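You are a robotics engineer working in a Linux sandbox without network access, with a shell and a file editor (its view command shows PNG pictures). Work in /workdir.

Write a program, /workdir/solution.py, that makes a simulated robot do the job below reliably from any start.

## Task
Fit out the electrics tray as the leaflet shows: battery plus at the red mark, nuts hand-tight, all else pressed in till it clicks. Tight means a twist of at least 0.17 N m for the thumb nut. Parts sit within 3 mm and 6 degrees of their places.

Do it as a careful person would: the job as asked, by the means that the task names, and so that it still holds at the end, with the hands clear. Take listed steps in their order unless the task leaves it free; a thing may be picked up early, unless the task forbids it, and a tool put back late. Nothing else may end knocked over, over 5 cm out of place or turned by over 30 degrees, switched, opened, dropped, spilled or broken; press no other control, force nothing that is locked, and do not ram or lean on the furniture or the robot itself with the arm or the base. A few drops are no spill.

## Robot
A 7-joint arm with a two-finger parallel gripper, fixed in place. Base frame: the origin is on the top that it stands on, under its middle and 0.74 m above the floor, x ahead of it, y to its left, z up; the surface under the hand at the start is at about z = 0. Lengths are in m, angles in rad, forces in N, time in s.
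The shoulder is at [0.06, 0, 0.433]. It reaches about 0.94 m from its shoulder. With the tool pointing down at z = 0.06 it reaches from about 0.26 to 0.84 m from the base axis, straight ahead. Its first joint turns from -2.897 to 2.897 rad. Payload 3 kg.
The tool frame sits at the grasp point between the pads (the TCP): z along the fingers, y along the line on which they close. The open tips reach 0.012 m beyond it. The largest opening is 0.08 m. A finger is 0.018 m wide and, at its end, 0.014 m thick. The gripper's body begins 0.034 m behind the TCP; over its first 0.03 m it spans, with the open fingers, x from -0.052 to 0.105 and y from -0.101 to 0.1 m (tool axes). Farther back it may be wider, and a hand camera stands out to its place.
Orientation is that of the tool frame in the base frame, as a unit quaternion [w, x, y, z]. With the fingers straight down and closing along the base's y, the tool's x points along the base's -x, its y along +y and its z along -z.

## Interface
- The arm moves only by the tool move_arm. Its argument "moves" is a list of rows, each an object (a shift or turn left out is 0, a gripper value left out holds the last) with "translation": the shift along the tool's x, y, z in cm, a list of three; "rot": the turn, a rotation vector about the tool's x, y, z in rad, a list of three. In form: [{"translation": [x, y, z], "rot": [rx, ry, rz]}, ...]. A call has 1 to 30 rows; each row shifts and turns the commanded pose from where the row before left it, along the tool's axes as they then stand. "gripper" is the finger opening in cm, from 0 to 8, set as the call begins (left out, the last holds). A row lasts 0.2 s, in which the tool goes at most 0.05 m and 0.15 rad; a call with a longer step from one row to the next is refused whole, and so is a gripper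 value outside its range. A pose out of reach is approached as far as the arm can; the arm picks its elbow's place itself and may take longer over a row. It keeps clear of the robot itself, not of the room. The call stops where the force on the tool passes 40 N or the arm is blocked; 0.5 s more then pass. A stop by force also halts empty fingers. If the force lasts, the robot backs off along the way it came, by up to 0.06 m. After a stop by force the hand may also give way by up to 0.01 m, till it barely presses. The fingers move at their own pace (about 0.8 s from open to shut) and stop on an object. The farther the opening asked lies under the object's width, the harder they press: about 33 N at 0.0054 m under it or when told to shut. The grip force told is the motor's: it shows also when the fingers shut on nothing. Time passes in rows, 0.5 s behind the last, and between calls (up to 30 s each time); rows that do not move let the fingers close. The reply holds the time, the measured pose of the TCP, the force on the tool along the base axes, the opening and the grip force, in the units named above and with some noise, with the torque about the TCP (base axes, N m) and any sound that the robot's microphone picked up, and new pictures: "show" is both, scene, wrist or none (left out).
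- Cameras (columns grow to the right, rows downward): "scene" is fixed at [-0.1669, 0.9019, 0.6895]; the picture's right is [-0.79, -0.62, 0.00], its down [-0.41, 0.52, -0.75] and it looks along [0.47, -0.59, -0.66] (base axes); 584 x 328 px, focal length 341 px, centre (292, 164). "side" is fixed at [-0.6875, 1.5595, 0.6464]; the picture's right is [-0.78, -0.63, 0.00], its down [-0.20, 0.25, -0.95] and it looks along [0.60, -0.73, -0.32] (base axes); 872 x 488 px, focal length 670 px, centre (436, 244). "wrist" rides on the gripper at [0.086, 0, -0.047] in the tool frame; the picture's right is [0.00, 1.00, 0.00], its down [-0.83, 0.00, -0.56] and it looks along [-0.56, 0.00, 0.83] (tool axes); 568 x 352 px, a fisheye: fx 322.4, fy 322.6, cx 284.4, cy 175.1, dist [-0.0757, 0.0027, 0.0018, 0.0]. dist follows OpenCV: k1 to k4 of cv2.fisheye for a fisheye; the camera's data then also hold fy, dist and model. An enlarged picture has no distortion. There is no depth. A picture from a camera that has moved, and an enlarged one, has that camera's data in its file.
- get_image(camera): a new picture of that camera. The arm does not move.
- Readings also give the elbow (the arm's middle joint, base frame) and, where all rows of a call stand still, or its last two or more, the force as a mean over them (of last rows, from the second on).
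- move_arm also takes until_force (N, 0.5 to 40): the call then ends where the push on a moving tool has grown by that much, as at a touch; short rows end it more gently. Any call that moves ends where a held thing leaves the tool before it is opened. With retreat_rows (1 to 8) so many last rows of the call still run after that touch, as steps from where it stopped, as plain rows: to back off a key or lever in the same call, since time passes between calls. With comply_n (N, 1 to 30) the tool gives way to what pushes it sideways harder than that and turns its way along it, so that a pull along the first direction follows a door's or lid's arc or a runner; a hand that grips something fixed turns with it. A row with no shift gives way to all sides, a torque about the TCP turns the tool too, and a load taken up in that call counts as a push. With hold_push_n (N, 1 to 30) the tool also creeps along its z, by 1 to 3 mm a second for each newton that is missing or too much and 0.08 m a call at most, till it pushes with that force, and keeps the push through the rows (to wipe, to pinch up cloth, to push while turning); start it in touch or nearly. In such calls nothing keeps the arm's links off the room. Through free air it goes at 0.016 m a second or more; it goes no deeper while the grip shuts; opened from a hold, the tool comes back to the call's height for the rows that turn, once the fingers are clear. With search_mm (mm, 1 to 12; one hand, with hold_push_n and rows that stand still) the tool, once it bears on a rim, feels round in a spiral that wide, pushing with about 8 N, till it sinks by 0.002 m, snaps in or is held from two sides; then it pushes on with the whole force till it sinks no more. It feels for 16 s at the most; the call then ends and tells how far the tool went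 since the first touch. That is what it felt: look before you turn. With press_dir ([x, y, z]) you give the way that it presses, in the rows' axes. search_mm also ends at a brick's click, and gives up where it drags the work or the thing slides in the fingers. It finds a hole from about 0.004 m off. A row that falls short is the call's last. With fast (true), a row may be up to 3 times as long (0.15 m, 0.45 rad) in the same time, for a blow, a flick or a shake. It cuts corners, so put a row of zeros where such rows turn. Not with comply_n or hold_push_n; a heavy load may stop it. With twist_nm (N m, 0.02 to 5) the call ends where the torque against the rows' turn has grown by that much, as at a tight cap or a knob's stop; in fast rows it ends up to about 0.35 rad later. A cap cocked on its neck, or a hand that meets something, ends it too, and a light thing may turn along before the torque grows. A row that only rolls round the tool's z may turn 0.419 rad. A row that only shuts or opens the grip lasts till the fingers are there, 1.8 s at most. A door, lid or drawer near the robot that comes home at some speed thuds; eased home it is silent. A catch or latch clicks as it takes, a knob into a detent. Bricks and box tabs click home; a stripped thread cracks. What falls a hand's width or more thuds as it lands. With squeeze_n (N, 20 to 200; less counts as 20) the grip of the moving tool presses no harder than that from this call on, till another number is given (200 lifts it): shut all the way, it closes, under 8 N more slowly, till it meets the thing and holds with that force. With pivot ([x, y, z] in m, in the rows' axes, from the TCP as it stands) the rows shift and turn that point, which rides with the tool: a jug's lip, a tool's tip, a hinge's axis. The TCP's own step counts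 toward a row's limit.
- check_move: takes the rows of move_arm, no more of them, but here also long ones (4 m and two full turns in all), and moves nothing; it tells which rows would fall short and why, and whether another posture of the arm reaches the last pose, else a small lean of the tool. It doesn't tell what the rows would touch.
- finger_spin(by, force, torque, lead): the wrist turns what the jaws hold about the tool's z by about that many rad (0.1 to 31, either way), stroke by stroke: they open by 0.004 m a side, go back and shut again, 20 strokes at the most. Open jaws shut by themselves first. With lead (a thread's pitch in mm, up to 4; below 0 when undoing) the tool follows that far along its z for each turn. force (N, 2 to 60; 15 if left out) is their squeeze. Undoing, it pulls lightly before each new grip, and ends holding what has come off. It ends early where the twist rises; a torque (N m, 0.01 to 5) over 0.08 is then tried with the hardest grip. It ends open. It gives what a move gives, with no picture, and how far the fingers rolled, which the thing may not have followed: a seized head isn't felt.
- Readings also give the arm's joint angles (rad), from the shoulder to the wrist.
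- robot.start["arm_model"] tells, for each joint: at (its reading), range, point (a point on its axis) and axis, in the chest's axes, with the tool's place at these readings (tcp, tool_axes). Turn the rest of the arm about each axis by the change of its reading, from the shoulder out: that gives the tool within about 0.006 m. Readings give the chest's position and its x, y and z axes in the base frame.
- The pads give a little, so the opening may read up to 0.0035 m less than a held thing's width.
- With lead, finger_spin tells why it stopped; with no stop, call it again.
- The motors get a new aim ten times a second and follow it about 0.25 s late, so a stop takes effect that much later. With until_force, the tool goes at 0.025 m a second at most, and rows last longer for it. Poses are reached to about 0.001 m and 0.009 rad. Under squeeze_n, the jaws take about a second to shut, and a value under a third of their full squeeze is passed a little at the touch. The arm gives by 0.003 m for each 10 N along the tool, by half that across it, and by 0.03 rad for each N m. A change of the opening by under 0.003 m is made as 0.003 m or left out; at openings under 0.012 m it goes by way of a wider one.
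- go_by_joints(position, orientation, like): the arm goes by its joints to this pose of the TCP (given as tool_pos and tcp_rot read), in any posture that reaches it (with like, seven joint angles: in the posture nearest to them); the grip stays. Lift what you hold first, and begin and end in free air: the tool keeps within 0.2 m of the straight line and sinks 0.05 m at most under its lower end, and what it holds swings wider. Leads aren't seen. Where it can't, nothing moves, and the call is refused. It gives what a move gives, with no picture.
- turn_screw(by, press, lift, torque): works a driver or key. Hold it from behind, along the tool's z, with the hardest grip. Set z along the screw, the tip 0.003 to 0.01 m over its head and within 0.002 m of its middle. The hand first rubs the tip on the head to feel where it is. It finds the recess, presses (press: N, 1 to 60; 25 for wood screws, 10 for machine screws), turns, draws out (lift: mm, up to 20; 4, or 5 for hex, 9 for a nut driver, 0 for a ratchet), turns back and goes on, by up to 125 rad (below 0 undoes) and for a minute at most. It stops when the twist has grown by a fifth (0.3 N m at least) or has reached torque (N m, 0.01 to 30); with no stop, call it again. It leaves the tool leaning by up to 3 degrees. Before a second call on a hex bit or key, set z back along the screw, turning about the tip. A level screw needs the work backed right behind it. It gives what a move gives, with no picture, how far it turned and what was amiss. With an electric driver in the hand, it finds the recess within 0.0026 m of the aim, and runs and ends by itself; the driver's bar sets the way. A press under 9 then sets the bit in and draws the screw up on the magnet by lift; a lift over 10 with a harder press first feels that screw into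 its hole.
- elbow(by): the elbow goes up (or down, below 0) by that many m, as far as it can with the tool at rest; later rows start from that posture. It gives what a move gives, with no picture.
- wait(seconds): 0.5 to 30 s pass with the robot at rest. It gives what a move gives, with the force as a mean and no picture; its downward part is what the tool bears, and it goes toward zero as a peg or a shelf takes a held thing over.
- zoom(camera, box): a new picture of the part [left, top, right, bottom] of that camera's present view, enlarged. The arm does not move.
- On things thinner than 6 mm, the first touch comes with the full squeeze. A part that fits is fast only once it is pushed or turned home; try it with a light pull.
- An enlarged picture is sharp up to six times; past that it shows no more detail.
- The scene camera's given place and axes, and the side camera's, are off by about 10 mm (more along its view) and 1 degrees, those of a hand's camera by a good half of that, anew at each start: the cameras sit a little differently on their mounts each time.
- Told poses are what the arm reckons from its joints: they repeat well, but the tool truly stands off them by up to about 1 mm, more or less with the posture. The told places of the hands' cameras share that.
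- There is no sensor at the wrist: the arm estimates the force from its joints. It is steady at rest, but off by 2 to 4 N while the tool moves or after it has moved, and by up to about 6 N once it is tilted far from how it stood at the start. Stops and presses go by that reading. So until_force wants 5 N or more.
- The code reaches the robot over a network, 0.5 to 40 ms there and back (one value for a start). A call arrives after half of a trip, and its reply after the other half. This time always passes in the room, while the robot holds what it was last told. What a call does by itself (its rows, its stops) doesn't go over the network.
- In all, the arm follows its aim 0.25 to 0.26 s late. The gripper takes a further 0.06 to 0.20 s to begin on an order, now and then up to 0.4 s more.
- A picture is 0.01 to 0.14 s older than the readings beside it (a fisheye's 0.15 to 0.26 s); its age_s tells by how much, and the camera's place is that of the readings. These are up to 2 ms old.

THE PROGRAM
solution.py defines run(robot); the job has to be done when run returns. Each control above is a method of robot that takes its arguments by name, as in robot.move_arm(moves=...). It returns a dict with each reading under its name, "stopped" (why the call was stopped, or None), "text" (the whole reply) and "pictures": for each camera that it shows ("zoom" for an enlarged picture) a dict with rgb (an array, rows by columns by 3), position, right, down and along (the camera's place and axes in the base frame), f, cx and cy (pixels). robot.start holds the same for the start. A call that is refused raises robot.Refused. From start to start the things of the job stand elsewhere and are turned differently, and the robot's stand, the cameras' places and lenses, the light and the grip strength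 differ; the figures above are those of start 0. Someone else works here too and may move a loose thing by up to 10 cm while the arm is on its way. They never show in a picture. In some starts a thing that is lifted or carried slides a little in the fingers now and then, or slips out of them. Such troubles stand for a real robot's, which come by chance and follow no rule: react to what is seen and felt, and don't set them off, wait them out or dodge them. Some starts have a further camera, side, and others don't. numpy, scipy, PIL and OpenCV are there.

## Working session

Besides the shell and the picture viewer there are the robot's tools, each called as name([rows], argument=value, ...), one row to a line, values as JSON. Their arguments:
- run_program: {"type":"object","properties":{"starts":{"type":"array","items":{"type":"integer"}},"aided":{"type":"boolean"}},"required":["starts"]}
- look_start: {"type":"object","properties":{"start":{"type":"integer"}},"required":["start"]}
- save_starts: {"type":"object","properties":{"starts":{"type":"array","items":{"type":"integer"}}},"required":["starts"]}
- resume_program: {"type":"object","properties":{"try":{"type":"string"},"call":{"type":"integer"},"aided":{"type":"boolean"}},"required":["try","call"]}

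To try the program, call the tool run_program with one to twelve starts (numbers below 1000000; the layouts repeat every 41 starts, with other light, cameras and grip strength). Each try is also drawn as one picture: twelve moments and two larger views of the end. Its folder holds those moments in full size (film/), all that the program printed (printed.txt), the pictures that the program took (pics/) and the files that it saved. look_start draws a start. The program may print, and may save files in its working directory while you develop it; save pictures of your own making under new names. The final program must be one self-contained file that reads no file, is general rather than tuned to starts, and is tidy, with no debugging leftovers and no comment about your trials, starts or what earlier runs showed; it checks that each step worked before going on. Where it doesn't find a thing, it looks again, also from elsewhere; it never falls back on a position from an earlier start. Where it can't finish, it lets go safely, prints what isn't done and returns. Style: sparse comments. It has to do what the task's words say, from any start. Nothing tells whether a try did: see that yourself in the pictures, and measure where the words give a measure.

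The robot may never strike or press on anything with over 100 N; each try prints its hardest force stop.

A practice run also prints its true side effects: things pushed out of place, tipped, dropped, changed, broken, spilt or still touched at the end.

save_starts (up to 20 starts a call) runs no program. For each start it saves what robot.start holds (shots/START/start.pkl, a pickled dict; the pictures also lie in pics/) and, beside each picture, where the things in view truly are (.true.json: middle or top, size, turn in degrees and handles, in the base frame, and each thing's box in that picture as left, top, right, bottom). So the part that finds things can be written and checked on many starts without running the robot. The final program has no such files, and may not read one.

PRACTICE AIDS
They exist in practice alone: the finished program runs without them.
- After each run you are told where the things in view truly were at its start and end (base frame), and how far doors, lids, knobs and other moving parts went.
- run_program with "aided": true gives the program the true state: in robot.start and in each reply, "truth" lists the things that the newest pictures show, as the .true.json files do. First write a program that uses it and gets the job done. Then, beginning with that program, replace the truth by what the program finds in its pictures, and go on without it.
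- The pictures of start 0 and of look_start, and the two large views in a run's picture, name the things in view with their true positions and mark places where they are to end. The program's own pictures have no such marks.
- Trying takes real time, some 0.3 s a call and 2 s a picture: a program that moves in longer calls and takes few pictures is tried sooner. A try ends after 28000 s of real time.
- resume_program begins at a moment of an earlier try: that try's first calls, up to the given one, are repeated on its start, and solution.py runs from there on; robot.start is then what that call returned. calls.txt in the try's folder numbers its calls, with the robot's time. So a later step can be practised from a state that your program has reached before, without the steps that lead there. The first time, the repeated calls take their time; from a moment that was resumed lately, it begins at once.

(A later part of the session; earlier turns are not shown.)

```bash
cd /workdir; cat src/80_fitter.py
```

```text
# ---------------------------------------------------------------- handling the parts

TIGHT = 0.17
NUT_HOME = 114.0
DITHER = [(0, 0), (0, 0), (1.3, 0), (-1.3, 0), (0, 1.2), (0, -1.2), (2.4, 0), (-2.4, 0)]


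def flush(kind, G, width):
    """The grip once the closing fingers have turned the part onto a pair of faces about this far apart."""
    held = inv(G)
    R = held[:3, :3]
    faces = np.r_[R.T, -R.T]
    if kind.round:
        faces = np.array([R[:, 2], -R[:, 2], unit(EYE[1] - R[:, 2] * R[1, 2])])
    face = min(faces, key=lambda n: angle_between(n, EYE[1]) + min(abs(np.ptp(kind.span(n @ R)) - width - 1.3) / 12, 0.5))
    held = moved(held, np.r_[0, 0, 0, unit(np.cross(face, EYE[1])) * angle_between(face, EYE[1])], kind.centre)
    reach = carry(held, kind.corners)[:, 1]
    return inv(shifted(held, -EYE[1] * (reach.max() + reach.min()) / 2))


def breadth(part):
    by_blades = part.kind in FUSES.values() and carry(inv(part.G), part.kind.corners[:8])[:, 2].min() > TIP - 1.2
    return np.ptp((BLADES if by_blades and abs(part.G[1, 1]) > 0.9 else part.kind).span(part.G[:3, 1]))


def upright(T, foot):
    return pose(foot, rot(2, np.arctan2(T[1, 0], T[0, 0])))


class Handler(Lookout):
    """Picks parts up, sets them down and pushes them."""

    def __init__(self, robot):
        super().__init__(robot)
        self.held = None

    def opening(self, P, width, way, obstacles):
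        """How far to open the fingers round a part: as wide as the room beside it bears."""
        least = passage(P[None], width, way, obstacles)[0]
        for spare in (6, 4.5, 3.2, 2.2, 1.5):
            if passage(P[None], width, way, obstacles, spare=spare)[0] <= max(least + 0.1, tightness(spare)):
                break
        return min(width + 2 * spare, 80)

    def hover(self, P, way=UP, height=HOVER, extra=0.0):
        """Goes to where the tool can come straight down on P from, or up to extra higher."""
        self.shun(P)
        A = shifted(P, way * height)
        for more in (extra, extra / 2, 0) if extra else [0]:
            L = shifted(A, UP * more)
            q = self.posture(P, [A, L], self.fixed)[0]
            if q is not None and (not more or min(self.gaps(q[None])) > 6):
                break
        else:
            raise Trouble('a place is out of reach')
        if norm(L[:3, 3] - self.arm.T[:3, 3]) > 25 or abs(q - self.arm.q).max() > 0.3:
            self.travel(L, q)
        elif not self.arm.line(L, 10):
            raise Trouble('the arm was stopped on its way')
        self.failed = self.failed[:-1]

    def descend(self, P, way=UP, gap=4.0, past=0.0):
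        """Comes down on P, the last part slowly; returns how far it is left short."""
        self.inspected = None
        aim = self.arm.approach(P, way, gap)
        if aim is not None:
            self.arm.feel(shifted(aim, -way * past), 5.5, 1.3)
        return (self.arm.T[:3, 3] - P[:3, 3]) @ way

    def withdraw(self, way=UP, far=HOVER):
        """Backs off in a straight line, short of the robot's stand and the leaflet."""
        T = shifted(self.arm.T, np.outer(np.linspace(0, far, 12), way))
        room = clearance(fingers(0, self.arm.width) + HAND + self.load, T, self.scenery).min(1)
        self.arm.line(T[np.cumprod(room > min(room[0], 4) - 1).sum() - 1], 8)

    def retarget(self, plan):
        """The pinch on the part as it is seen from over it, or None if it has to be planned anew."""
        part, kind = plan.part, plan.part.kind
        before, tight = part.T, self.arm.width - plan.width < 8
        view = self.glance(part, carry(self.arm.T, 1.15 * self.seams().p) if tight else ())
        if not self.sighted(part, [view]):
            return None
        if kind.round:
            turn = spin(np.cross(before[:3, 2], part.T[:3, 2]))
            part.T = kind.placed(turn @ before[:3, :3], kind.middle(part.T))
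        P = part.T @ plan.G
        planned, now = passage(np.array([plan.P, P]), plan.width, plan.way, self.around(part))
        if now > planned + 2.5:
            if difference(kind, part.T, before) < 0.5:
                self.shun(plan.P)
            return None
        return shifted(P, -P[:3, 1] * self.play(view)) if tight else P

    def pick(self, plan):
        part, kind, arm = plan.part, plan.part.kind, self.arm
        arm.grip(self.opening(plan.P, plan.width, plan.way, self.around(part)))
        self.hover(plan.P, plan.way, extra=0.7 * kind.radius)
        P = self.retarget(plan)
        if P is None:
            return False
        self.shun(P)
        part.sure = False
        arm.line(shifted(P, plan.way * HOVER), 10)
        depth = carry(part.T, kind.corners)[:, 2].max() - fingers(arm.width, arm.width).at(P).corners()[:, 2].min()
        short = self.descend(P, plan.way, np.clip(depth + 1, 4, 14))
        if short > 2.5:
            self.withdraw(plan.way, HOVER - min(short, 20))
            raise Trouble('the fingers met something beside the ' + kind.name)
        if arm.stopped:
            arm.nudge(UP * 0.4)
        opening, G = arm.width, inv(part.T) @ arm.T
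        arm.grip(0)
        if arm.stopped:
            arm.nudge(UP * 0.8)
            arm.grip(0)
        part.G = flush(kind, G, arm.width)
        if not -4.2 < arm.width - breadth(part) < 2 + 4 * (not plan.flush) or arm.width < 0.9:
            arm.grip(opening)
            self.withdraw(plan.way)
            raise Trouble('the fingers missed the ' + kind.name)
        if part.seat:
            part.seat.part, part.seat.clicked, part.seat = None, False, None
        self.held, self.load, part.T, part.mirages = part, kind.boxes.at(inv(part.G)), None, Boxes()
        arm.feel(shifted(arm.goal, plan.way * 12), 9 + 5 * (kind is BATTERY), 2.5)
        self.withdraw(plan.way, HOVER - 8)
        self.check_hold()
        self.failed = self.failed[:-1]
        return True

    def check_hold(self):
        part = self.held
        if self.arm.width < max(breadth(part) - 6, 0.9) or 'left the tool' in self.arm.text:
            part.last = part.kind.middle(self.arm.T @ inv(part.G))
            self.held, self.load, part.moves, part.parks = None, Boxes(), 0, 0
            raise Trouble('the %s slipped from the fingers' % part.kind.name)

    def look_at_load(self, points=(), loose=False):
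        part, kind = self.held, self.held.kind
        self.check_hold()
        corners = carry(self.arm.T @ inv(part.G), kind.centre + (kind.corners - kind.centre) * 1.3)
        view = self.look(np.r_[corners, np.reshape(points, (-1, 3))], 0.28 + kind.radius / 600)
        part.G = self.in_hand(view, part, loose)[0]
        self.load = kind.boxes.at(inv(part.G))
        return view

    def release(self, T, sure=True):
        part, arm = self.held, self.arm
        arm.grip(self.opening(arm.T, breadth(part), UP, self.around(part)))
        self.held, self.load, part.T = None, Boxes(), T
        self.note(part, T, sure)
        self.withdraw(far=HOVER + 0.5 * part.kind.radius)

    def set_down(self, end, seat):
        part, arm = self.held, self.arm
        T = self.free_spot(part, end, breadth(part), arm.T[:3, 3], seat)
        self.hover(T @ part.G, height=20)
        self.look_at_load(T[:3, 3] + CORNERS * (20, 20, 0))
        P = T @ part.G
        level = clearance(fingers(arm.width, arm.width + 12) + HAND, P, GROUND).min() > -0.8
        if not level:
            P = pose(P[:3, 3], arm.T[:3, :3])
            P = shifted(P, UP * (part.kind.lowest(T) - part.kind.lowest(P @ inv(part.G))))
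        arm.line(shifted(P, UP * 20), 10)
        arm.feel(shifted(P, UP * 4), 7, 4)
        arm.feel(shifted(P, -UP * 2.5), 5.5, 1.3)
        self.check_hold()
        short = arm.T[2, 3] - P[2, 3]
        arm.line(shifted(arm.T, UP * 0.3))
        part.moves += 1
        self.release(pose((arm.T @ inv(part.G))[:3, 3] * (1, 1, 0) + UP * T[2, 3], T[:3, :3]),
                     level and short < 2.5 and level_with(part.kind, T)[1] < 0.05)

    def push(self, plan):
        part, arm = plan.part, self.arm
        arm.grip(0)
        self.hover(plan.P, plan.way)
        self.shun(plan.P)
        part.sure = False
        if self.descend(plan.P, plan.way, 10) > 2.5:
            self.withdraw(plan.way, 20)
            raise Trouble('the fingers met something beside the ' + part.kind.name)
        if arm.stopped:
            arm.nudge(UP * 0.6)
        start, along = arm.T[:3, 3], unit(plan.push)
        arm.feel(shifted(arm.goal, plan.push), 10, 3)
        self.note(part, shifted(part.T, along * max(norm(arm.T[:3, 3] - start) - 2.5, 0)), False)
        arm.nudge(-along * 3)
        self.withdraw(plan.way if passage(arm.T[None], 0, UP, self.around(part), spare=0)[0] > 3 else UP)

    def slide(self, plan):
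        part, arm = plan.part, self.arm
        arm.grip(plan.width)
        self.hover(plan.P, plan.way)
        self.look(part.kind.middle(part.T) + CORNERS * (30, 30, 10))
        self.shun(plan.P)
        part.sure = False
        if self.descend(plan.P, plan.way, 4, 3) > 2.5:
            self.withdraw(plan.way, 20)
            raise Trouble('the fingers met something beside the ' + part.kind.name)
        start = arm.T
        arm.rub(plan.path)
        self.note(part, shifted(arm.T @ inv(start) @ part.T, UP * (start[2, 3] - arm.T[2, 3])), False)
        self.withdraw(plan.way if passage(arm.T[None], plan.width, UP, self.around(part), spare=0)[0] > 3 else UP)


class Fitter(Handler):
    """Fills the seats."""

    def __init__(self, robot):
        super().__init__(robot)
        self.steps, self.wanted, self.tight = leaflet(), self.parts[0], False

    def align_seat(self, seat, view):
        """A cap's seat goes with the battery."""
        battery = self.parts[0]
        patch = Patch(view, seat.T[:3, 3], 90, 'grey', 0.3, self.boxes(battery) + self.load.at(self.arm.T), 'red')
        T = fit(BATTERY.shape, [patch], battery.T, [0.8, 0.8, 0.3, 1e-5, 1e-5, 0.01], (2, 1.5, 1, 0.7))
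        seat.T[:2, 3] = carry(T, [(-40 if seat.kind is RED_CAP else 40, -9, 0)])[0, :2]

    def line_up(self, end, goal, loose=False):
        """Looks at the held part over its goal; returns the tool's end pose, or None if the grip does not allow it."""
        part = self.held
        room, height = self.goal_costs(part, goal, part.G[None])[2], goal.entry + 12 - end[2, 3]
        planned = room((end @ part.G)[None], breadth(part))[0]
        self.hover(end @ part.G, height=height)
        mouth = goal.T[:3, 3] * (1, 1, 0) + UP * goal.entry
        view = self.look_at_load(mouth + CORNERS * (part.kind.radius + 20) * (1, 1, 0), loose)
        if part.kind in (RED_CAP, BLACK_CAP):
            self.align_seat(goal, view)
            end[:2, 3] = goal.T[:2, 3]
        for lift in (0, 0.7, 1.4) if isinstance(goal, Slot) else [0]:
            P = shifted(end @ part.G, UP * lift)
            if room(P[None], breadth(part))[0] < min(planned + 2.5, 16):
                self.arm.line(shifted(P, UP * (height - lift)), 10)
                return P
        return None

    def park(self, end, slot):
        """Stands the held fuse in a slot; tells whether that worked."""
        part, P = self.held, self.line_up(end, slot)
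        if P is None:
            return False
        self.descend(P, gap=max(slot.entry + 0.5 - end[2, 3], 1))
        self.check_hold()
        if (self.arm.T @ inv(part.G))[2, 3] > slot.entry - 1.5:
            self.withdraw(far=10)
            self.shun(P)
            return False
        part.moves, part.parks = part.moves + 1, part.parks + 1
        self.release(upright(end, slot.T[:3, 3]), False)
        return True

    def drive(self, P, seat):
        """Pushes the held part into its seat; returns how far it is left short."""
        arm, depth = self.arm, seat.entry - seat.T[2, 3]
        aim = arm.approach(P, UP, depth + 1)
        self.check_hold()
        if aim is not None and not seat.clicks:
            arm.feel(shifted(aim, -UP * 3), 7 + 4 * (seat.kind is BATTERY), 2)
        elif aim is not None and arm.feel(shifted(aim, UP * min(6, depth)), 9, 2) < 3:
            self.check_hold()
            arm.line(shifted(aim, -UP * 8), 1.2, until_force=16)
            if arm.clicked and arm.T[2, 3] > P[2, 3]:
                arm.line(shifted(aim, -UP * 8), 1.2, until_force=11)
            elif not arm.clicked and arm.T[2, 3] < P[2, 3] + 6 and seat.kind not in FUSES.values():
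                arm.line(shifted(aim, -UP * 12), 1.2, until_force=31)
        return arm.T[2, 3] - P[2, 3]

    def insert(self, end, seat):
        """Puts the held part into its seat; tells whether that worked."""
        part, kind, arm = self.held, self.held.kind, self.arm
        depth, bottomed = seat.entry - seat.T[2, 3], 0
        arm.sounds.clear()
        for attempt, offset in enumerate(DITHER):
            P = self.line_up(end, seat, attempt > 0)
            if P is None:
                return False
            short = self.drive(shifted(P, unit(P[:3, :2].T * (1, 1, 0)).T @ offset), seat)
            if short > 2 and not arm.clicked and attempt % 2 and kind not in FUSES.values():
                arm.line(arm.T, hold_push_n=10, search_mm=3, press_dir=(-arm.T[2, :3]).tolist())
                short = arm.T[2, 3] - P[2, 3]
            self.check_hold()
            bottomed += abs(short) < 1.2
            upended = (kind is NUT and short < -2.2) or (kind is COVER and short > 15 and attempt > 2)
            if arm.clicked or bottomed > 2 or (short < 2 and not upended and (kind is COVER or not seat.clicks)):
                arm.line(shifted(arm.T, UP * 0.3))
                seat.clicked, seat.tries = arm.clicked, 0
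                self.release(upright(end, (arm.T @ inv(part.G))[:3, 3] * (1, 1, 0) + UP * seat.T[2, 3]))
                self.sighted(part)
                return True
            self.withdraw(far=max(depth + 12 - short, 8))
            if upended:
                part.G = kind.flip @ part.G
                return False
            if short > depth + 2.5 and attempt == 1 and kind not in (COVER, *FUSES.values()):
                part.G = shifted(part.G, UP * (short - depth))
        self.shun(P)
        return False

    def pry(self, trapped):
        """Stands a fuse up in its pocket with the blades of the one that is held."""
        arm, part = self.arm, self.held
        for attempt in range(4):
            self.inspect(trapped)
            if not trapped.trapped or (attempt and self.make_way(trapped)):
                return
            lever = Lever(part.kind, trapped)
            plan = self.ending(part, breadth(part), lever)
            P = self.line_up(plan.end.copy(), lever) if plan.goal is lever else None
            if P is None:
                return
            trapped.sure = False
            if self.descend(P, gap=5) < 1.5:
                start = arm.goal
                for offset in lever.arc():
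                    arm.line(shifted(start, offset), 1.5, until_force=20)
            self.withdraw()
            self.check_hold()

    def helper_for(self, trapped):
        """The fuse that is handiest to pry with."""
        def effort(part):
            fitted = any(seat.takes(part.T) for seat in self.steps[0] if seat.kind is part.kind)
            cost = self.pinch(part, part.T, None, goals=[Lever(part.kind, trapped)]).cost
            if cost == np.inf:
                cost = 8 + min(self.pinch(part, part.T, None, skew=False).cost, 30) + 4 * (part.T[2, 2] < 0.6)
            return cost - 4 * (part.moves > 0) + 20 * fitted + 3 * part.setbacks

        spare = [part for part in self.parts if part.kind in FUSES.values() and part.T is not None and not part.trapped]
        if not spare:
            raise Trouble('there is nothing to pry the %s up with' % trapped.kind.name)
        return min(spare, key=effort)

    def deliver(self, seat, plan=None):
        """Takes the held part towards the seat, or else sets it down."""
        part = self.held
        for attempt in range(4):
            plan = plan or self.ending(part, breadth(part), seat if attempt < 3 else None)
            if plan.cost == np.inf:
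                raise Trouble('there is no way to put down the ' + part.kind.name)
            if not plan.goal:
                return self.set_down(plan.end, seat)
            if isinstance(plan.goal, Lever):
                return self.pry(plan.goal.trapped)
            if (self.insert if plan.goal is seat else self.park)(plan.end.copy(), plan.goal):
                return
            plan = None

    def upright_over(self, point, width, part):
        """The easiest pose of the tool, fingers down, at a point."""
        P = pose(point, tool(around(24)))
        costs = 0.15 * norm(P[:, :3, 0] - self.arm.T[:3, 0]) + passage(P, width, UP, self.around(part), spare=0)
        best, _ = cheapest(costs, [lambda i: self.strain(P[i])])
        if best is None:
            raise Trouble('there is no room over the ' + part.kind.name)
        return P[best]

    def press(self, part, seat):
        """Presses a part home with shut fingers; tells whether it went all the way."""
        arm, kind = self.arm, part.kind
        top = seat.T[:3, 3] + UP * (kind.top + TIP)
        raised = max(carry(part.T, kind.corners)[:, 2].max() + TIP - top[2], 0)
        P = self.upright_over(top, 0, part)
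        arm.grip(0)
        self.hover(P, height=raised + 15)
        arm.sounds.clear()
        aim = arm.approach(P, UP, raised + 2)
        for force in (20, 32) if seat.clicks else [12]:
            if aim is not None and not arm.clicked:
                arm.line(shifted(aim, -UP * 13), 1.2, until_force=force)
        short = arm.T[2, 3] - top[2]
        seat.clicked |= arm.clicked
        self.withdraw(far=HOVER + 0.5 * kind.radius)
        self.inspected = None
        part.T = upright(part.T, seat.T[:3, 3] + UP * short * (short > 1.5 and not arm.clicked))
        self.sighted(part)
        return abs(short) < 1.5

    def screw(self, seat):
        """Turns a nut some way down its stud, with the fingers above the battery's posts; tells whether it is tight."""
        part, arm = seat.part, self.arm
        P = self.upright_over(seat.T[:3, 3] * (1, 1, 0) + UP * (max(part.T[2, 3] + 6.5, 124) + TIP), 33, part)
        arm.grip(34)
        self.hover(P, height=18)
        self.look(seat.T[:3, 3] + CORNERS * (45, 45, 0))
        if self.descend(P, gap=9) > 2:
            self.withdraw(far=15)
            raise Trouble('the fingers met something beside a nut')
        rolled, hard = arm.twirl(np.clip(2 * PI * (part.T[2, 3] - NUT_HOME) + 6, 6, 15))
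        part.T = upright(part.T, np.r_[seat.T[:2, 3], max(part.T[2, 3] - rolled / 2 / PI, NUT_HOME)])
        tight = part.T[2, 3] < NUT_HOME + 0.5 and (arm.twist() > TIGHT or hard)
        self.withdraw()
        return tight

    def tighten(self, seats):
        """Turns the nuts by turns, so that the bar stays level, till each is tight beside the other."""
        firm = []
        for seat in seats * 10:
            try:
                if self.screw(seat):
                    firm.append(seat)
            except Trouble as trouble:
                print('Setback:', trouble)
                self.recover()
            if len(firm) > 2 and set(firm[1:]) == set(seats):
                self.tight = True
                return
        raise Trouble('the nuts did not come tight')

    def finish(self, part, seat):
        """Sees to a part that has entered its seat. One that does not click is taken out again, twice at the most."""
        seat.tries += 1
        home = seat.has(part.T) and (seat.clicked or not seat.clicks)
        if not home and part.kind is not NUT:
            home = self.press(part, seat) or seat.clicked
        if home and seat.clicks and not seat.clicked and seat.doubts < 2:
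            seat.tries, seat.doubts = 3, seat.doubts + 1
        elif home and part.sure and seat.has(part.T):
            part.seat, seat.part, self.failed = seat, part, self.failed[:0]
            self.tight &= part.kind not in (BAR, NUT)
            if part.kind in FUSES.values():
                part.T = seat.T

    def advance(self, seat):
        """Takes one step towards filling the seat."""
        self.slots = {}
        if self.held:
            return self.deliver(next((s for s in [seat] + self.steps[0] if s.kind is self.held.kind and not s.part), None))
        for part in self.parts:
            if part.T is None and part.last is not None:
                return self.hunt(part)
        part = min((p for p in self.parts if p.kind is seat.kind and not p.seat), key=lambda p: p.remoteness(seat))
        self.wanted = part
        if part.T is None:
            return self.hunt(part)
        if not part.sure:
            return self.inspect(part)
        if seat.takes(part.T) and seat.tries < 3:
            return self.finish(part, seat)
        seat.clicked = False
        undone = [s for seats in itertools.takewhile(lambda seats: seat not in seats, self.steps) for s in seats if not s.part]
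        if undone and part.moves:
            return self.fill(undone[0])
        self.act(*self.plan_for(part, None if undone else seat))

    def plan_for(self, part, seat):
        """The next step for a part, and the seat that whatever is picked up in it is bound for."""
        plan = None
        if part.trapped and self.pinch(part, part.T, seat).cost > 20:
            plan = self.make_way(part)
            if not plan:
                helper = self.helper_for(part)
                part, seat = helper, Lever(helper.kind, part)
        plan = plan or self.next_step(part, seat)
        if plan.cost == np.inf and part.setbacks > 1:
            plan = self.clearing(part)
        if plan.cost == np.inf:
            part.sure = False
            raise Trouble('there is no way to take hold of the ' + part.kind.name)
        return plan, seat if plan.part is part else None

    def act(self, plan, seat):
        if not plan.part.sure or (not hasattr(plan, 'G') and plan.part is not self.inspected):
            self.inspect(plan.part)
        elif plan.path is not None:
            self.slide(plan)
        elif plan.push is not None:
            self.push(plan)
        elif self.pick(plan):
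            if not plan.flush:
                self.look_at_load(loose=True)
            self.deliver(seat, plan if plan.flush else None)

    def fill(self, seat):
        setbacks = 0
        for _ in range(30):
            if seat.part or setbacks > 5:
                break
            try:
                self.advance(seat)
            except (Trouble, self.robot.Refused) as trouble:
                print('Setback:', trouble)
                setbacks += 1
                self.wanted.setbacks += 1
                self.recover()

    def recover(self):
        if self.held:
            try:
                self.check_hold()
            except Trouble:
                pass
        if min(self.gaps(self.arm.q[None])) < 6:
            self.withdraw(far=20)

    def review(self, seats):
        """Looks over filled seats; one whose part is not in it counts as empty again."""
        centre, views = np.mean([seat.T[:3, 3] for seat in seats], 0), []
        corners = np.concatenate([seat.kind.boxes.at(seat.T).corners() for seat in seats])
        points = corners + 20 * np.sign(corners - centre)
        for bearing in (-PI / 2, 0, PI):
            if len(views) < 2:
                views += self.look_from(bearing, centre, 130 + np.ptp(points[:, 0]) * 0.6, points, 0.4)
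        self.inspected = None
        for seat in seats:
            part, T = seat.part, seat.part.T
            if not self.sighted(part, views, (0, 3.2)):
                self.inspect(part)
            if part.T is None or not seat.has(part.T):
                part.seat, seat.part, seat.tries = None, None, 0
            else:
                part.T = T

    def prepare(self):
        self.find_tray()
        self.loose = ANYWHERE
        self.take_stock(self.calibrate())
        self.loose = Boxes()
        if any(part.T is None for part in self.parts):
            self.survey_anew()

    def complete(self, seats, shown=()):
        for _ in range(3):
            trapped = [part.kind for part in self.parts if part.trapped]
            for seat in sorted([*shown, *seats], key=lambda seat: seat.kind not in trapped):
                self.fill(seat)
            nuts = [seat for seat in [*shown, *seats] if seat.kind is NUT and seat.part]
            if len(nuts) == 2 and not self.tight:
                self.tighten(nuts)
            if shown and all(seat.part for seat in shown):
                self.review(shown)
            if all(seat.part for seat in [*shown, *seats]):
                return
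        raise Trouble('a step could not be finished')

    def retire(self):
        """Lays down what is still held and takes the hand clear."""
        for _ in range(3):
            try:
                if self.held:
                    self.deliver(None)
                self.travel(*self.viewpoint(TRAY_MIDDLE, 400, self.bearings()[0], 0.45, PI))
                return
            except (Trouble, self.robot.Refused):
                self.recover()
        if self.held:
            self.arm.feel(shifted(self.arm.T, -UP * self.arm.T[2, 3]), 6, 3)
            self.release(self.arm.T @ inv(self.held.G), False)

    def work(self):
        self.prepare()
        for seats in self.steps:
            self.complete(seats, seats * (seats is self.steps[0]))
        self.complete([], sum(self.steps[1:], []))
```

```bash
cd /workdir; for s in 84 90 98 87 94; do echo == $s; cat runs/046_start$s/printed.txt | tail -12 | cut -c1-200; done; tail -60 runs/046_start84/log.txt | cut -c1-220
```

```text
== 84
SEGMENT 3
Stopped: a step could not be finished
Not done: fuse cover
robot 2096 s, real 2334 s, cpu 154 s, calls 1332
== 90
SEGMENT 3
Setback: the arm found no way to a place
Stopped: a step could not be finished
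Not done: fuse cover
robot 1957 s, real 2340 s, cpu 175 s, calls 1187
== 98
SEGMENT 3
Stopped: a step could not be finished
Not done: fuse cover
robot 2201 s, real 2650 s, cpu 183 s, calls 1283
== 87
SEGMENT 3
Setback: the fingers missed the 30 A fuse
Stopped: a step could not be finished
Not done: fuse cover
robot 2028 s, real 2422 s, cpu 153 s, calls 1291
== 94
SEGMENT 3
Setback: the arm found no way to a place
Setback: there is no clear way to a place
Stopped: a step could not be finished
Not done: fuse cover
robot 2418 s, real 3002 s, cpu 303 s, calls 1412
1275 2036 review _
1281 2038  view 165 (943, 1108) drift [-0.2 -0.2 -0.2] tool [-20.  -40.5 282.3]/y-269,t-5
1287 2044  view 166 (1082, 1105) drift [ 0.3 -0.3 -0.6] tool [ 50.3  28.3 281.5]/y-180,t-5
1287 2044  sighted fuse cover True Find([-56.7 -49.   39.7] z[-0.0, 0.0, 1.0] 0.72 R)   moved 3.6
1287 2044  sighted relay True Find([-98.2   4.3  47.2] z[-0.0, 0.0, 1.0] 0.63 R) ERR[ 1.5 -0.7  3.2] tilt 0/0  moved 3.7
1287 2044  sighted relay True Find([-34.4   3.9  47.2] z[-0.0, -0.0, 1.0] 0.70 R) ERR[ 0.3 -1.1  3.2] tilt 0/1  moved 3.9
1287 2044  sighted flasher True Find([31.2  3.8 49.2] z[-0.0, 0.0, 1.0] 0.61 R)   moved 3.6
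1287 2044  sighted regulator True Find([ 93.8 -41.   47.2] z[-0.0, -0.0, 1.0] 0.86 R) ERR[-1.7 -2.1  3.2] tilt 0/0  moved 3.5
1287 2044  sighted ignition unit True Find([93.1 55.3 55.2] z[-0.0, -0.0, 1.0] 0.74 R) ERR[-2.4 -3.3  3.2] tilt 0/0  moved 4.9
1287 2044  sighted battery True Find([-45.   57.4  75.2] z[0.0, -0.0, 1.0] 0.60 R) ERR[ 0.2 -2.   3.2] tilt 0/0  moved 3.4
1287 2044  sighted bar True Find([-43.4  63.7 119.2] z[0.0, 0.0, 1.0] 0.61 R) ERR[ 1.8 -4.1  3.2] tilt 0/0  moved 4.4
1287 2044  sighted thumb nut True Find([-114.    65.2  124.7] z[0.0, -0.0, 1.0] 0.53 R) ERR[ 0.5 -2.7  3.7] tilt 0/0  moved 3.9
1287 2044  sighted thumb nut True Find([ 27.4  66.4 124.7] z[-0.0, -0.0, 1.0] 0.64 R) ERR[ 1.9 -1.4  3.7] tilt 0/0  moved 4.2
1287 2044  sighted red cap True Find([-85.   48.2 121.7] z[0.0, 0.0, 1.0] 0.52 R) ERR[-0.1 -1.3  2.7] tilt 0/0  moved 3.2
1287 2044  sighted black cap True Find([ -5.3  44.6 121.7] z[0.0, 0.0, 1.0] 0.68 R) ERR[-0.4 -5.6  2.7] tilt 0/0  moved 4.1
1287 2044 ###### [fuse cover -58]
1287 2044 finish <fuse cover [-56.7 -49.   39.7]> [fuse cover -58]
1287 2044  press <fuse cover [-56.7 -49.   39.7]> [fuse cover -58]
1294 2055   . move [-58.2 -48.5  59.6] F [-0.2  1.6  1.2] w0.0 ['stopped in row 13: UF']
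1295 2058   . move [-58.2 -48.5  59.6] F [0.5 2.2 2.7] w0.0 ['stopped in row 11: UF']
1298 2061   view 167 (568, 568) drift [-0.2 -0.3  0.2] tool [-59.1 -48.2 124.2]/y-239,t0
1298 2061   sighted  True Find([-57.8 -48.3  36.5] z[-0.0, -0.0, 1.0] 0.94 R)   moved 0.6
1298 2061  = True 
1298 2061 review _
1304 2064  view 168 (941, 1105) drift [ 0.   0.  -0.4] tool [-19.5 -41.1 281.5]/y89,t-5
1310 2069  view 169 (1084, 1109) drift [ 0.2 -0.3 -0.3] tool [ 50.1  28.4 282. ]/y-179,t-5
1310 2069  sighted fuse cover True Find([-56.6 -49.   39.7] z[-0.0, -0.0, 1.0] 0.72 R)   moved 3.5
1310 2069  sighted relay True Find([-98.2   4.2  47.2] z[0.0, 0.0, 1.0] 0.60 R) ERR[ 1.5 -0.7  3.2] tilt 0/0  moved 3.7
1310 2069  sighted relay True Find([-34.4   3.6  47.2] z[-0.0, -0.0, 1.0] 0.67 R) ERR[ 0.3 -1.3  3.2] tilt 0/1  moved 4.2
1310 2069  sighted flasher True Find([31.3  3.9 49.2] z[-0.0, 0.0, 1.0] 0.62 R)   moved 3.7
1310 2069  sighted regulator True Find([ 93.7 -41.   47.2] z[-0.0, -0.0, 1.0] 0.85 R) ERR[-1.7 -2.1  3.2] tilt 0/0  moved 3.5
1310 2069  sighted ignition unit True Find([93.  55.3 55.2] z[-0.0, -0.0, 1.0] 0.74 R) ERR[-1.7 -4.1  3.2] tilt 0/0  moved 4.9
1310 2069  sighted battery True Find([-45.1  57.4  75.2] z[0.0, -0.0, 1.0] 0.61 R) ERR[ 0.1 -2.   3.2] tilt 0/0  moved 3.4
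1310 2069  sighted bar True Find([-43.9  63.7 119.2] z[0.0, 0.0, 1.0] 0.58 R) ERR[ 1.4 -4.2  3.2] tilt 0/0  moved 4.5
1310 2069  sighted thumb nut True Find([-113.9   64.7  124.7] z[0.0, -0.0, 1.0] 0.54 R) ERR[ 1.3 -3.9  3.7] tilt 0/0  moved 4.1
1310 2069  sighted thumb nut True Find([ 27.3  66.5 124.7] z[-0.0, -0.0, 1.0] 0.64 R) ERR[ 1.8 -1.4  3.7] tilt 0/0  moved 4.2
1310 2069  sighted red cap True Find([-85.1  48.2 121.7] z[0.0, 0.0, 1.0] 0.52 R) ERR[-0.3 -1.3  2.7] tilt 0/0  moved 3.3
1310 2069  sighted black cap True Find([ -5.4  44.6 121.7] z[0.0, 0.0, 1.0] 0.68 R) ERR[-0.5 -5.6  2.7] tilt 0/0  moved 4.0
1310 2069 finish <fuse cover [-56.6 -49.   39.7]> [fuse cover -58]
1310 2069  press <fuse cover [-56.6 -49.   39.7]> [fuse cover -58]
1315 2079   . move [-58.5 -47.8  60. ] F [-1.   0.6  0.7] w0.0 ['stopped in row 17: UF']
1316 2082   . move [-58.4 -47.8  60. ] F [-0.1  1.5  2.7] w0.0 ['stopped in row 11: UF']
1319 2085   view 170 (568, 568) drift [-0.3 -0.2  0.2] tool [-59.  -47.8 124.2]/y-239,t0
1319 2085   sighted  True Find([-57.8 -48.3  36.5] z[-0.0, -0.0, 1.0] 0.95 R)   moved 0.4
1319 2085  = True 
1319 2085 review _
1325 2088  view 171 (939, 1104) drift [-0.   0.  -0.1] tool [-18.7 -40.5 282.2]/y89,t-5
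1331 2093  view 172 (1080, 1110) drift [ 0.5 -0.3 -0.3] tool [ 50.2  28.5 281.9]/y-180,t-5
1331 2093  sighted fuse cover True Find([-56.6 -49.   39.7] z[-0.0, -0.0, 1.0] 0.72 R)   moved 3.5
1331 2093  sighted relay True Find([-98.2   4.3  47.2] z[-0.0, 0.0, 1.0] 0.61 R) ERR[ 2.2 -1.4  3.2] tilt 0/0  moved 3.7
1331 2093  sighted relay True Find([-34.3   3.8  47.2] z[-0.0, -0.0, 1.0] 0.69 R) ERR[ 1.1 -1.8  3.2] tilt 0/1  moved 4.0
1331 2093  sighted flasher True Find([31.3  3.9 49.2] z[-0.0, 0.0, 1.0] 0.62 R)   moved 3.5
1331 2093  sighted regulator True Find([ 93.8 -41.   47.2] z[-0.0, -0.0, 1.0] 0.86 R) ERR[-1.7 -2.1  3.2] tilt 0/0  moved 3.5
1331 2093  sighted ignition unit True Find([93.1 55.3 55.2] z[0.0, -0.0, 1.0] 0.74 R) ERR[-1.7 -4.1  3.2] tilt 0/0  moved 4.9
1331 2093  sighted battery True Find([-45.1  57.4  75.2] z[0.0, -0.0, 1.0] 0.60 R) ERR[ 0.2 -2.   3.2] tilt 0/0  moved 3.4
1331 2093  sighted bar True Find([-43.6  64.1 119.2] z[0.0, 0.0, 1.0] 0.58 R) ERR[ 1.7 -3.7  3.2] tilt 0/0  moved 4.5
1331 2093  sighted thumb nut True Find([-113.7   64.6  124.7] z[0.0, -0.0, 1.0] 0.55 R) ERR[ 1.5 -4.   3.7] tilt 0/0  moved 4.2
1331 2093  sighted thumb nut True Find([ 27.3  66.3 124.7] z[-0.0, -0.0, 1.0] 0.65 R) ERR[ 1.8 -1.5  3.7] tilt 0/0  moved 4.1
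1331 2093  sighted red cap True Find([-85.   48.2 121.7] z[0.0, 0.0, 1.0] 0.52 R) ERR[-0.2 -1.3  2.7] tilt 0/0  moved 3.3
1331 2093  sighted black cap True Find([ -5.3  44.7 121.7] z[0.0, 0.0, 1.0] 0.68 R) ERR[-0.3 -5.5  2.7] tilt 0/0  moved 4.0
```

```bash
cd /workdir; cat src/70_lookout.py src/90_run.py; ls runs/046_start84 runs/046_start84/film
```

```text
# ---------------------------------------------------------------- keeping track of the parts

STOCK = ([BATTERY, COVER, IGNITION, FLASHER, REGULATOR, RELAY, RELAY, BAR, NUT, NUT, RED_CAP, BLACK_CAP]
         + [FUSES[amps] for amps in (30, 15, 10, 10, 20, 5)])
ANYWHERE = Boxes.span((-500, 500), (-200, 230), (0, 115))


def difference(kind, A, B):
    """How far apart two poses of a part put its corners."""
    return norm(carry(A, kind.corners)[:, None] - carry(B, kind.corners)).min(1).max()


def slot_poses(kind, T):
    """The ways in which a fuse may lean, if it stands in a slot."""
    for x, y, foot, _ in SLOTS if kind in FUSES.values() and T[2, 2] > 0.8 else ():
        if norm(kind.middle(T)[:2] - (x, y)) < 6:
            poses = pose((x, y, 7), rot(1, steps(1, 1 / 3) * (0.45 if foot == PLATE_TOP else 0.28))) @ pose(-7 * UP)
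            return shifted(poses, np.outer(foot - kind.lowest(poses), UP))
    return []


class Lookout(Planner):
    def __init__(self, robot):
        super().__init__(robot)
        self.parts = [Part(kind) for kind in STOCK]
        self.inspected = None
        self.surveys = 0

    def look(self, points, grain=0.3):
        """A view of the points; the arm's frame is set right by it."""
        self.arm.base = self.nominal
        view = self.shoot(points, grain)
        self.arm.base = self.relate(view, self.boxes() + self.load.at(self.arm.T)) @ self.nominal
        slip = (carry(self.arm.base @ inv(self.nominal), [view.middle])[0] - view.middle) * (1, 1, 0)
        self.nominal = shifted(self.nominal, 0.5 * slip * (norm(slip) > 1.8))
        return view

    def look_from(self, bearing, centre, distance, points, grain=0.3):
        try:
            self.travel(*self.viewpoint(centre, distance, bearing))
        except Trouble:
            return []
        return [self.look(points, grain)]

    def bearings(self):
        present = np.arctan2(self.arm.T[1, 0], self.arm.T[0, 0])
        roomy = 1 if self.arm.q[6] > -0.8 else -1
        return present + roomy * np.array([0, 2.1, 4.2, 1.0])

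    def note(self, part, T, sure):
        """The clear cover looks alike from both sides, so it is taken to lie as it did before."""
        if part.kind is COVER and T[:3, 2] @ (UP if part.T is None else part.T[:3, 2]) < 0:
            T = T @ COVER.flip
        part.T, part.last, part.sure = T, part.kind.middle(T), sure

    def seek(self, part, views, region):
        """Searches the views for a part; a pose is offered only once till a close look has confirmed it."""
        find = search(part.kind, views, region, self.scenery + self.boxes() + part.mirages)
        if find and find.share > 0.42:
            self.note(part, find.T, find.share > 0.72 and find.resting and part.kind is not NUT)
            part.mirages += part.kind.boxes.at(find.T)

    def take_stock(self, views):
        for view in views:
            self.relate(view, self.boxes())
        for part in self.parts:
            if part.T is None:
                self.seek(part, views, TABLE)

    def survey_anew(self):
        self.loose, self.arm.base = ANYWHERE, self.nominal
        self.surveys += 1
        try:
            self.take_stock(self.survey(0.7 * (-1) ** self.surveys))
        finally:
            self.loose = Boxes()

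    def hunt(self, part):
        """Looks for a lost part round its last place, then everywhere."""
        if part.last is not None:
            x, y, _ = centre = part.last * (1, 1, 0) + 20 * UP
            part.last, views = None, []
            self.loose = Boxes.block(260, 260, (0, 30 + 2 * part.kind.radius), x, y)
            for bearing in self.bearings():
                if len(views) < 2:
                    views += self.look_from(bearing, centre, 300, centre + CORNERS * (140, 140, 0), 0.45)
            self.loose = Boxes()
            self.seek(part, views, (x - 135, x + 135, y - 135, min(y + 135, 260)))
        if part.T is None:
            self.survey_anew()
        if part.T is None:
            part.mirages = Boxes()
            raise Trouble('the %s was not found' % part.kind.name)

    def patches(self, part, views):
        kind = part.kind
        return patches_round(kind, views, kind.middle(part.T), kind.radius + 6, self.scenery + FITTINGS + self.boxes(part))

    def locate(self, part, views):
        """The part near the place where it is thought to be."""
        kind, known, patches = part.kind, self.scenery + self.boxes(part), self.patches(part, views)
        if not patches:
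            return None
        best = best_of(kind, [refine(kind, patches, T, True, 2.5, 0.3) for T in slot_poses(kind, part.T)], known)
        if best and best.share > 0.62:
            return best
        x, y, _ = centre = kind.middle(part.T)
        far = 14 + kind.radius
        best = settle(kind, patches, part.T)
        for enough, attempt in ((0.85, lambda: search_near(kind, views, centre, 14, known)),
                                (0.72, lambda: search_by_colour(kind, views, (x - far, x + far, y - far, y + far), known))):
            if best.share < enough:
                best = max(best, attempt() or best, key=lambda find: find.score)
        if kind is NUT:
            best = max(best, settle(kind, patches, best.T @ kind.flip), key=lambda find: find.score)
        return best

    def inspect(self, part):
        """Looks closely at a part from several sides; one that is not there counts as lost."""
        kind, centre, views, find = part.kind, part.kind.middle(part.T), [], None
        points = centre + CORNERS * (kind.radius + 22) * (1, 1, 0.5)
        for bearing in self.bearings():
            views += self.look_from(bearing, centre, 130 + 1.7 * kind.radius, points, 0.3 + kind.radius / 600)
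            if len(views) > 1:
                find = self.locate(part, views)
                if len(views) > 2 or not find or not 0.4 < find.share < 0.7:
                    break
        if not find or find.share < 0.5:
            part.T, part.sure = None, False
            return
        self.note(part, find.T, True)
        self.inspected, part.mirages = part, Boxes()
        for other in self.parts:
            if other is not part and other.T is not None and not other.seat:
                patches = other.kind.boxes.at(other.T).distance(centre).min() < kind.radius + 25 and self.patches(other, views)
                find = patches and settle(other.kind, patches, other.T)
                if find and find.share > 0.65:
                    self.note(other, find.T, other.sure)

    def glance(self, part, also=()):
        points = part.kind.middle(part.T) + CORNERS * (part.kind.radius + 20) * (1, 1, 0.4)
        return self.look(np.r_[points, np.reshape(also, (-1, 3))], 0.3 + part.kind.radius / 400)

    def sighted(self, part, views=None, lifts=(0,)):
        """Tells whether the part lies as thought, by a look from where the hand is; small shifts are taken over."""
        kind = part.kind
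        patches = self.patches(part, views or [self.glance(part)])
        find = patches and max((refine(kind, patches, shifted(part.T, UP * lift), True, rise=0.05) for lift in lifts),
                               key=lambda find: find.score)
        if find and not find.hidden and find.share > 0.55 and difference(kind, find.T, part.T) < 4 + kind.radius / 20:
            self.note(part, find.T, True)
        else:
            part.sure = part is self.inspected and (not find or find.hidden or find.share > 0.38)
        return part.sure

    def seams(self):
        shape = Shape(1)
        for side in (-1, 1):
            start = np.array([9, side * (self.arm.width / 2 + 9.3), -2])
            shape.edge(start, start + 10 * UP, EYE[0], EYE[0], -side * EYE[1], shape.FLAT, True)
        return shape

    def play(self, view):
        """How far the pair of fingers stands off the tool's middle, by the seams behind their pads."""
        seams, hand = self.seams(), self.arm.T
        patch = Patch(view, hand[:3, 3], self.arm.width / 2 + 25, 'bright', 0.15)
        patch.blockers = Boxes()
        off, = align(seams, [patch], lambda x: [inv(view.T) @ hand @ pose(EYE[1] * x)], [1.5], (2, 1.2, 0.7))
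        good, due = support(seams, [patch], hand @ pose(EYE[1] * off))
        return np.clip(off, -1.3, 1.3) * (good > max(0.65 * due, 6))

    def in_hand(self, view, part, loose=False):
        """The grip on a held part, which may have slid or turned, and how well the view bears it out."""
        kind, hand, held = part.kind, self.arm.T, inv(part.G)
        size = np.clip(kind.radius / 11.5, 1, 2.3)
        pads = fingers(self.arm.width - 1.2, self.arm.width).at(hand)
        patch = Patch(view, kind.middle(hand @ held), kind.radius + 12 * size, kind.colour, 0.15 * size, pads, kind.accent)
        to_camera = inv(view.T) @ hand
        sight = unit((kind.middle(held) - inv(to_camera)[:3, 3]) * (1, 0, 1))
        axes = np.array([sight, EYE[1], np.cross(sight, EYE[1])])

        def attempt(start, reaches=(1.5, 1, 0.6, 0.4)):
            def place(x):
                return moved(start, np.r_[x[:3] @ axes, x[3:]], kind.centre)

            spread = (0.8, 0.8, 0.8, 0.02, 0.04, 0.02)
            found = place(align(kind.shape, [patch], lambda x: [to_camera @ place(x)], spread, np.sqrt(size) * np.array(reaches)))
            counts = support(kind.shape, [patch], hand @ found), snugness(kind.shape, patch, hand @ found, 0.15 * size)
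            slide, turn = norm(kind.middle(found) - kind.middle(held)), norm(spin_of(found[:3, :3] @ held[:3, :3].T))
            return (sum(good / max(due, 1.5 * kind.radius) for good, due in counts)
                    - min(0.04 * slide / size, 0.2) - (0.45 if loose else 1.2) * turn), found

        def best_of_moves(origin, moves):
            return max((attempt(moved(origin, move, kind.centre)) for move in moves), key=lambda item: item[0])

        slides = [(x, 0, 0) for x in steps(7, 2.3) if x] + [(0, 0, z) for z in np.arange(-3, 8, 1.5)]
        turns = steps(0.3, 0.15) if loose else [0]
        found = best_of_moves(held, [np.r_[size * np.array(slide), 0, turn, 0] for slide in slides for turn in turns])[1]
        score, found = best_of_moves(found, [(0, y, 0, 0, turn, 0) for y in steps(1.3, 1.3) for turn in steps(0.12, 0.12)])
        return (inv(found) if score > 0.55 else part.G), score


def run(robot):
    fitter = Fitter(robot)
    try:
        fitter.work()
    except (Trouble, robot.Refused) as trouble:
        print('Stopped:', trouble)
    fitter.retire()
    missing = [seat.kind.name for seats in fitter.steps for seat in seats if not seat.part]
    missing += ['the nuts are not tight'] * (not fitter.tight)
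    print('Not done: ' + ', '.join(missing) if missing else 'The tray is fitted out.')
runs/046_start84:
calls.txt
film
film.png
log.txt
pics
printed.txt
solution.py
spy.pkl

runs/046_start84/film:
00_0s.png
01_89s.png
02_132s.png
03_207s.png
04_323s.png
05_500s.png
06_689s.png
07_942s.png
08_1161s.png
09_1431s.png
10_1744s.png
11_2096s.png
```

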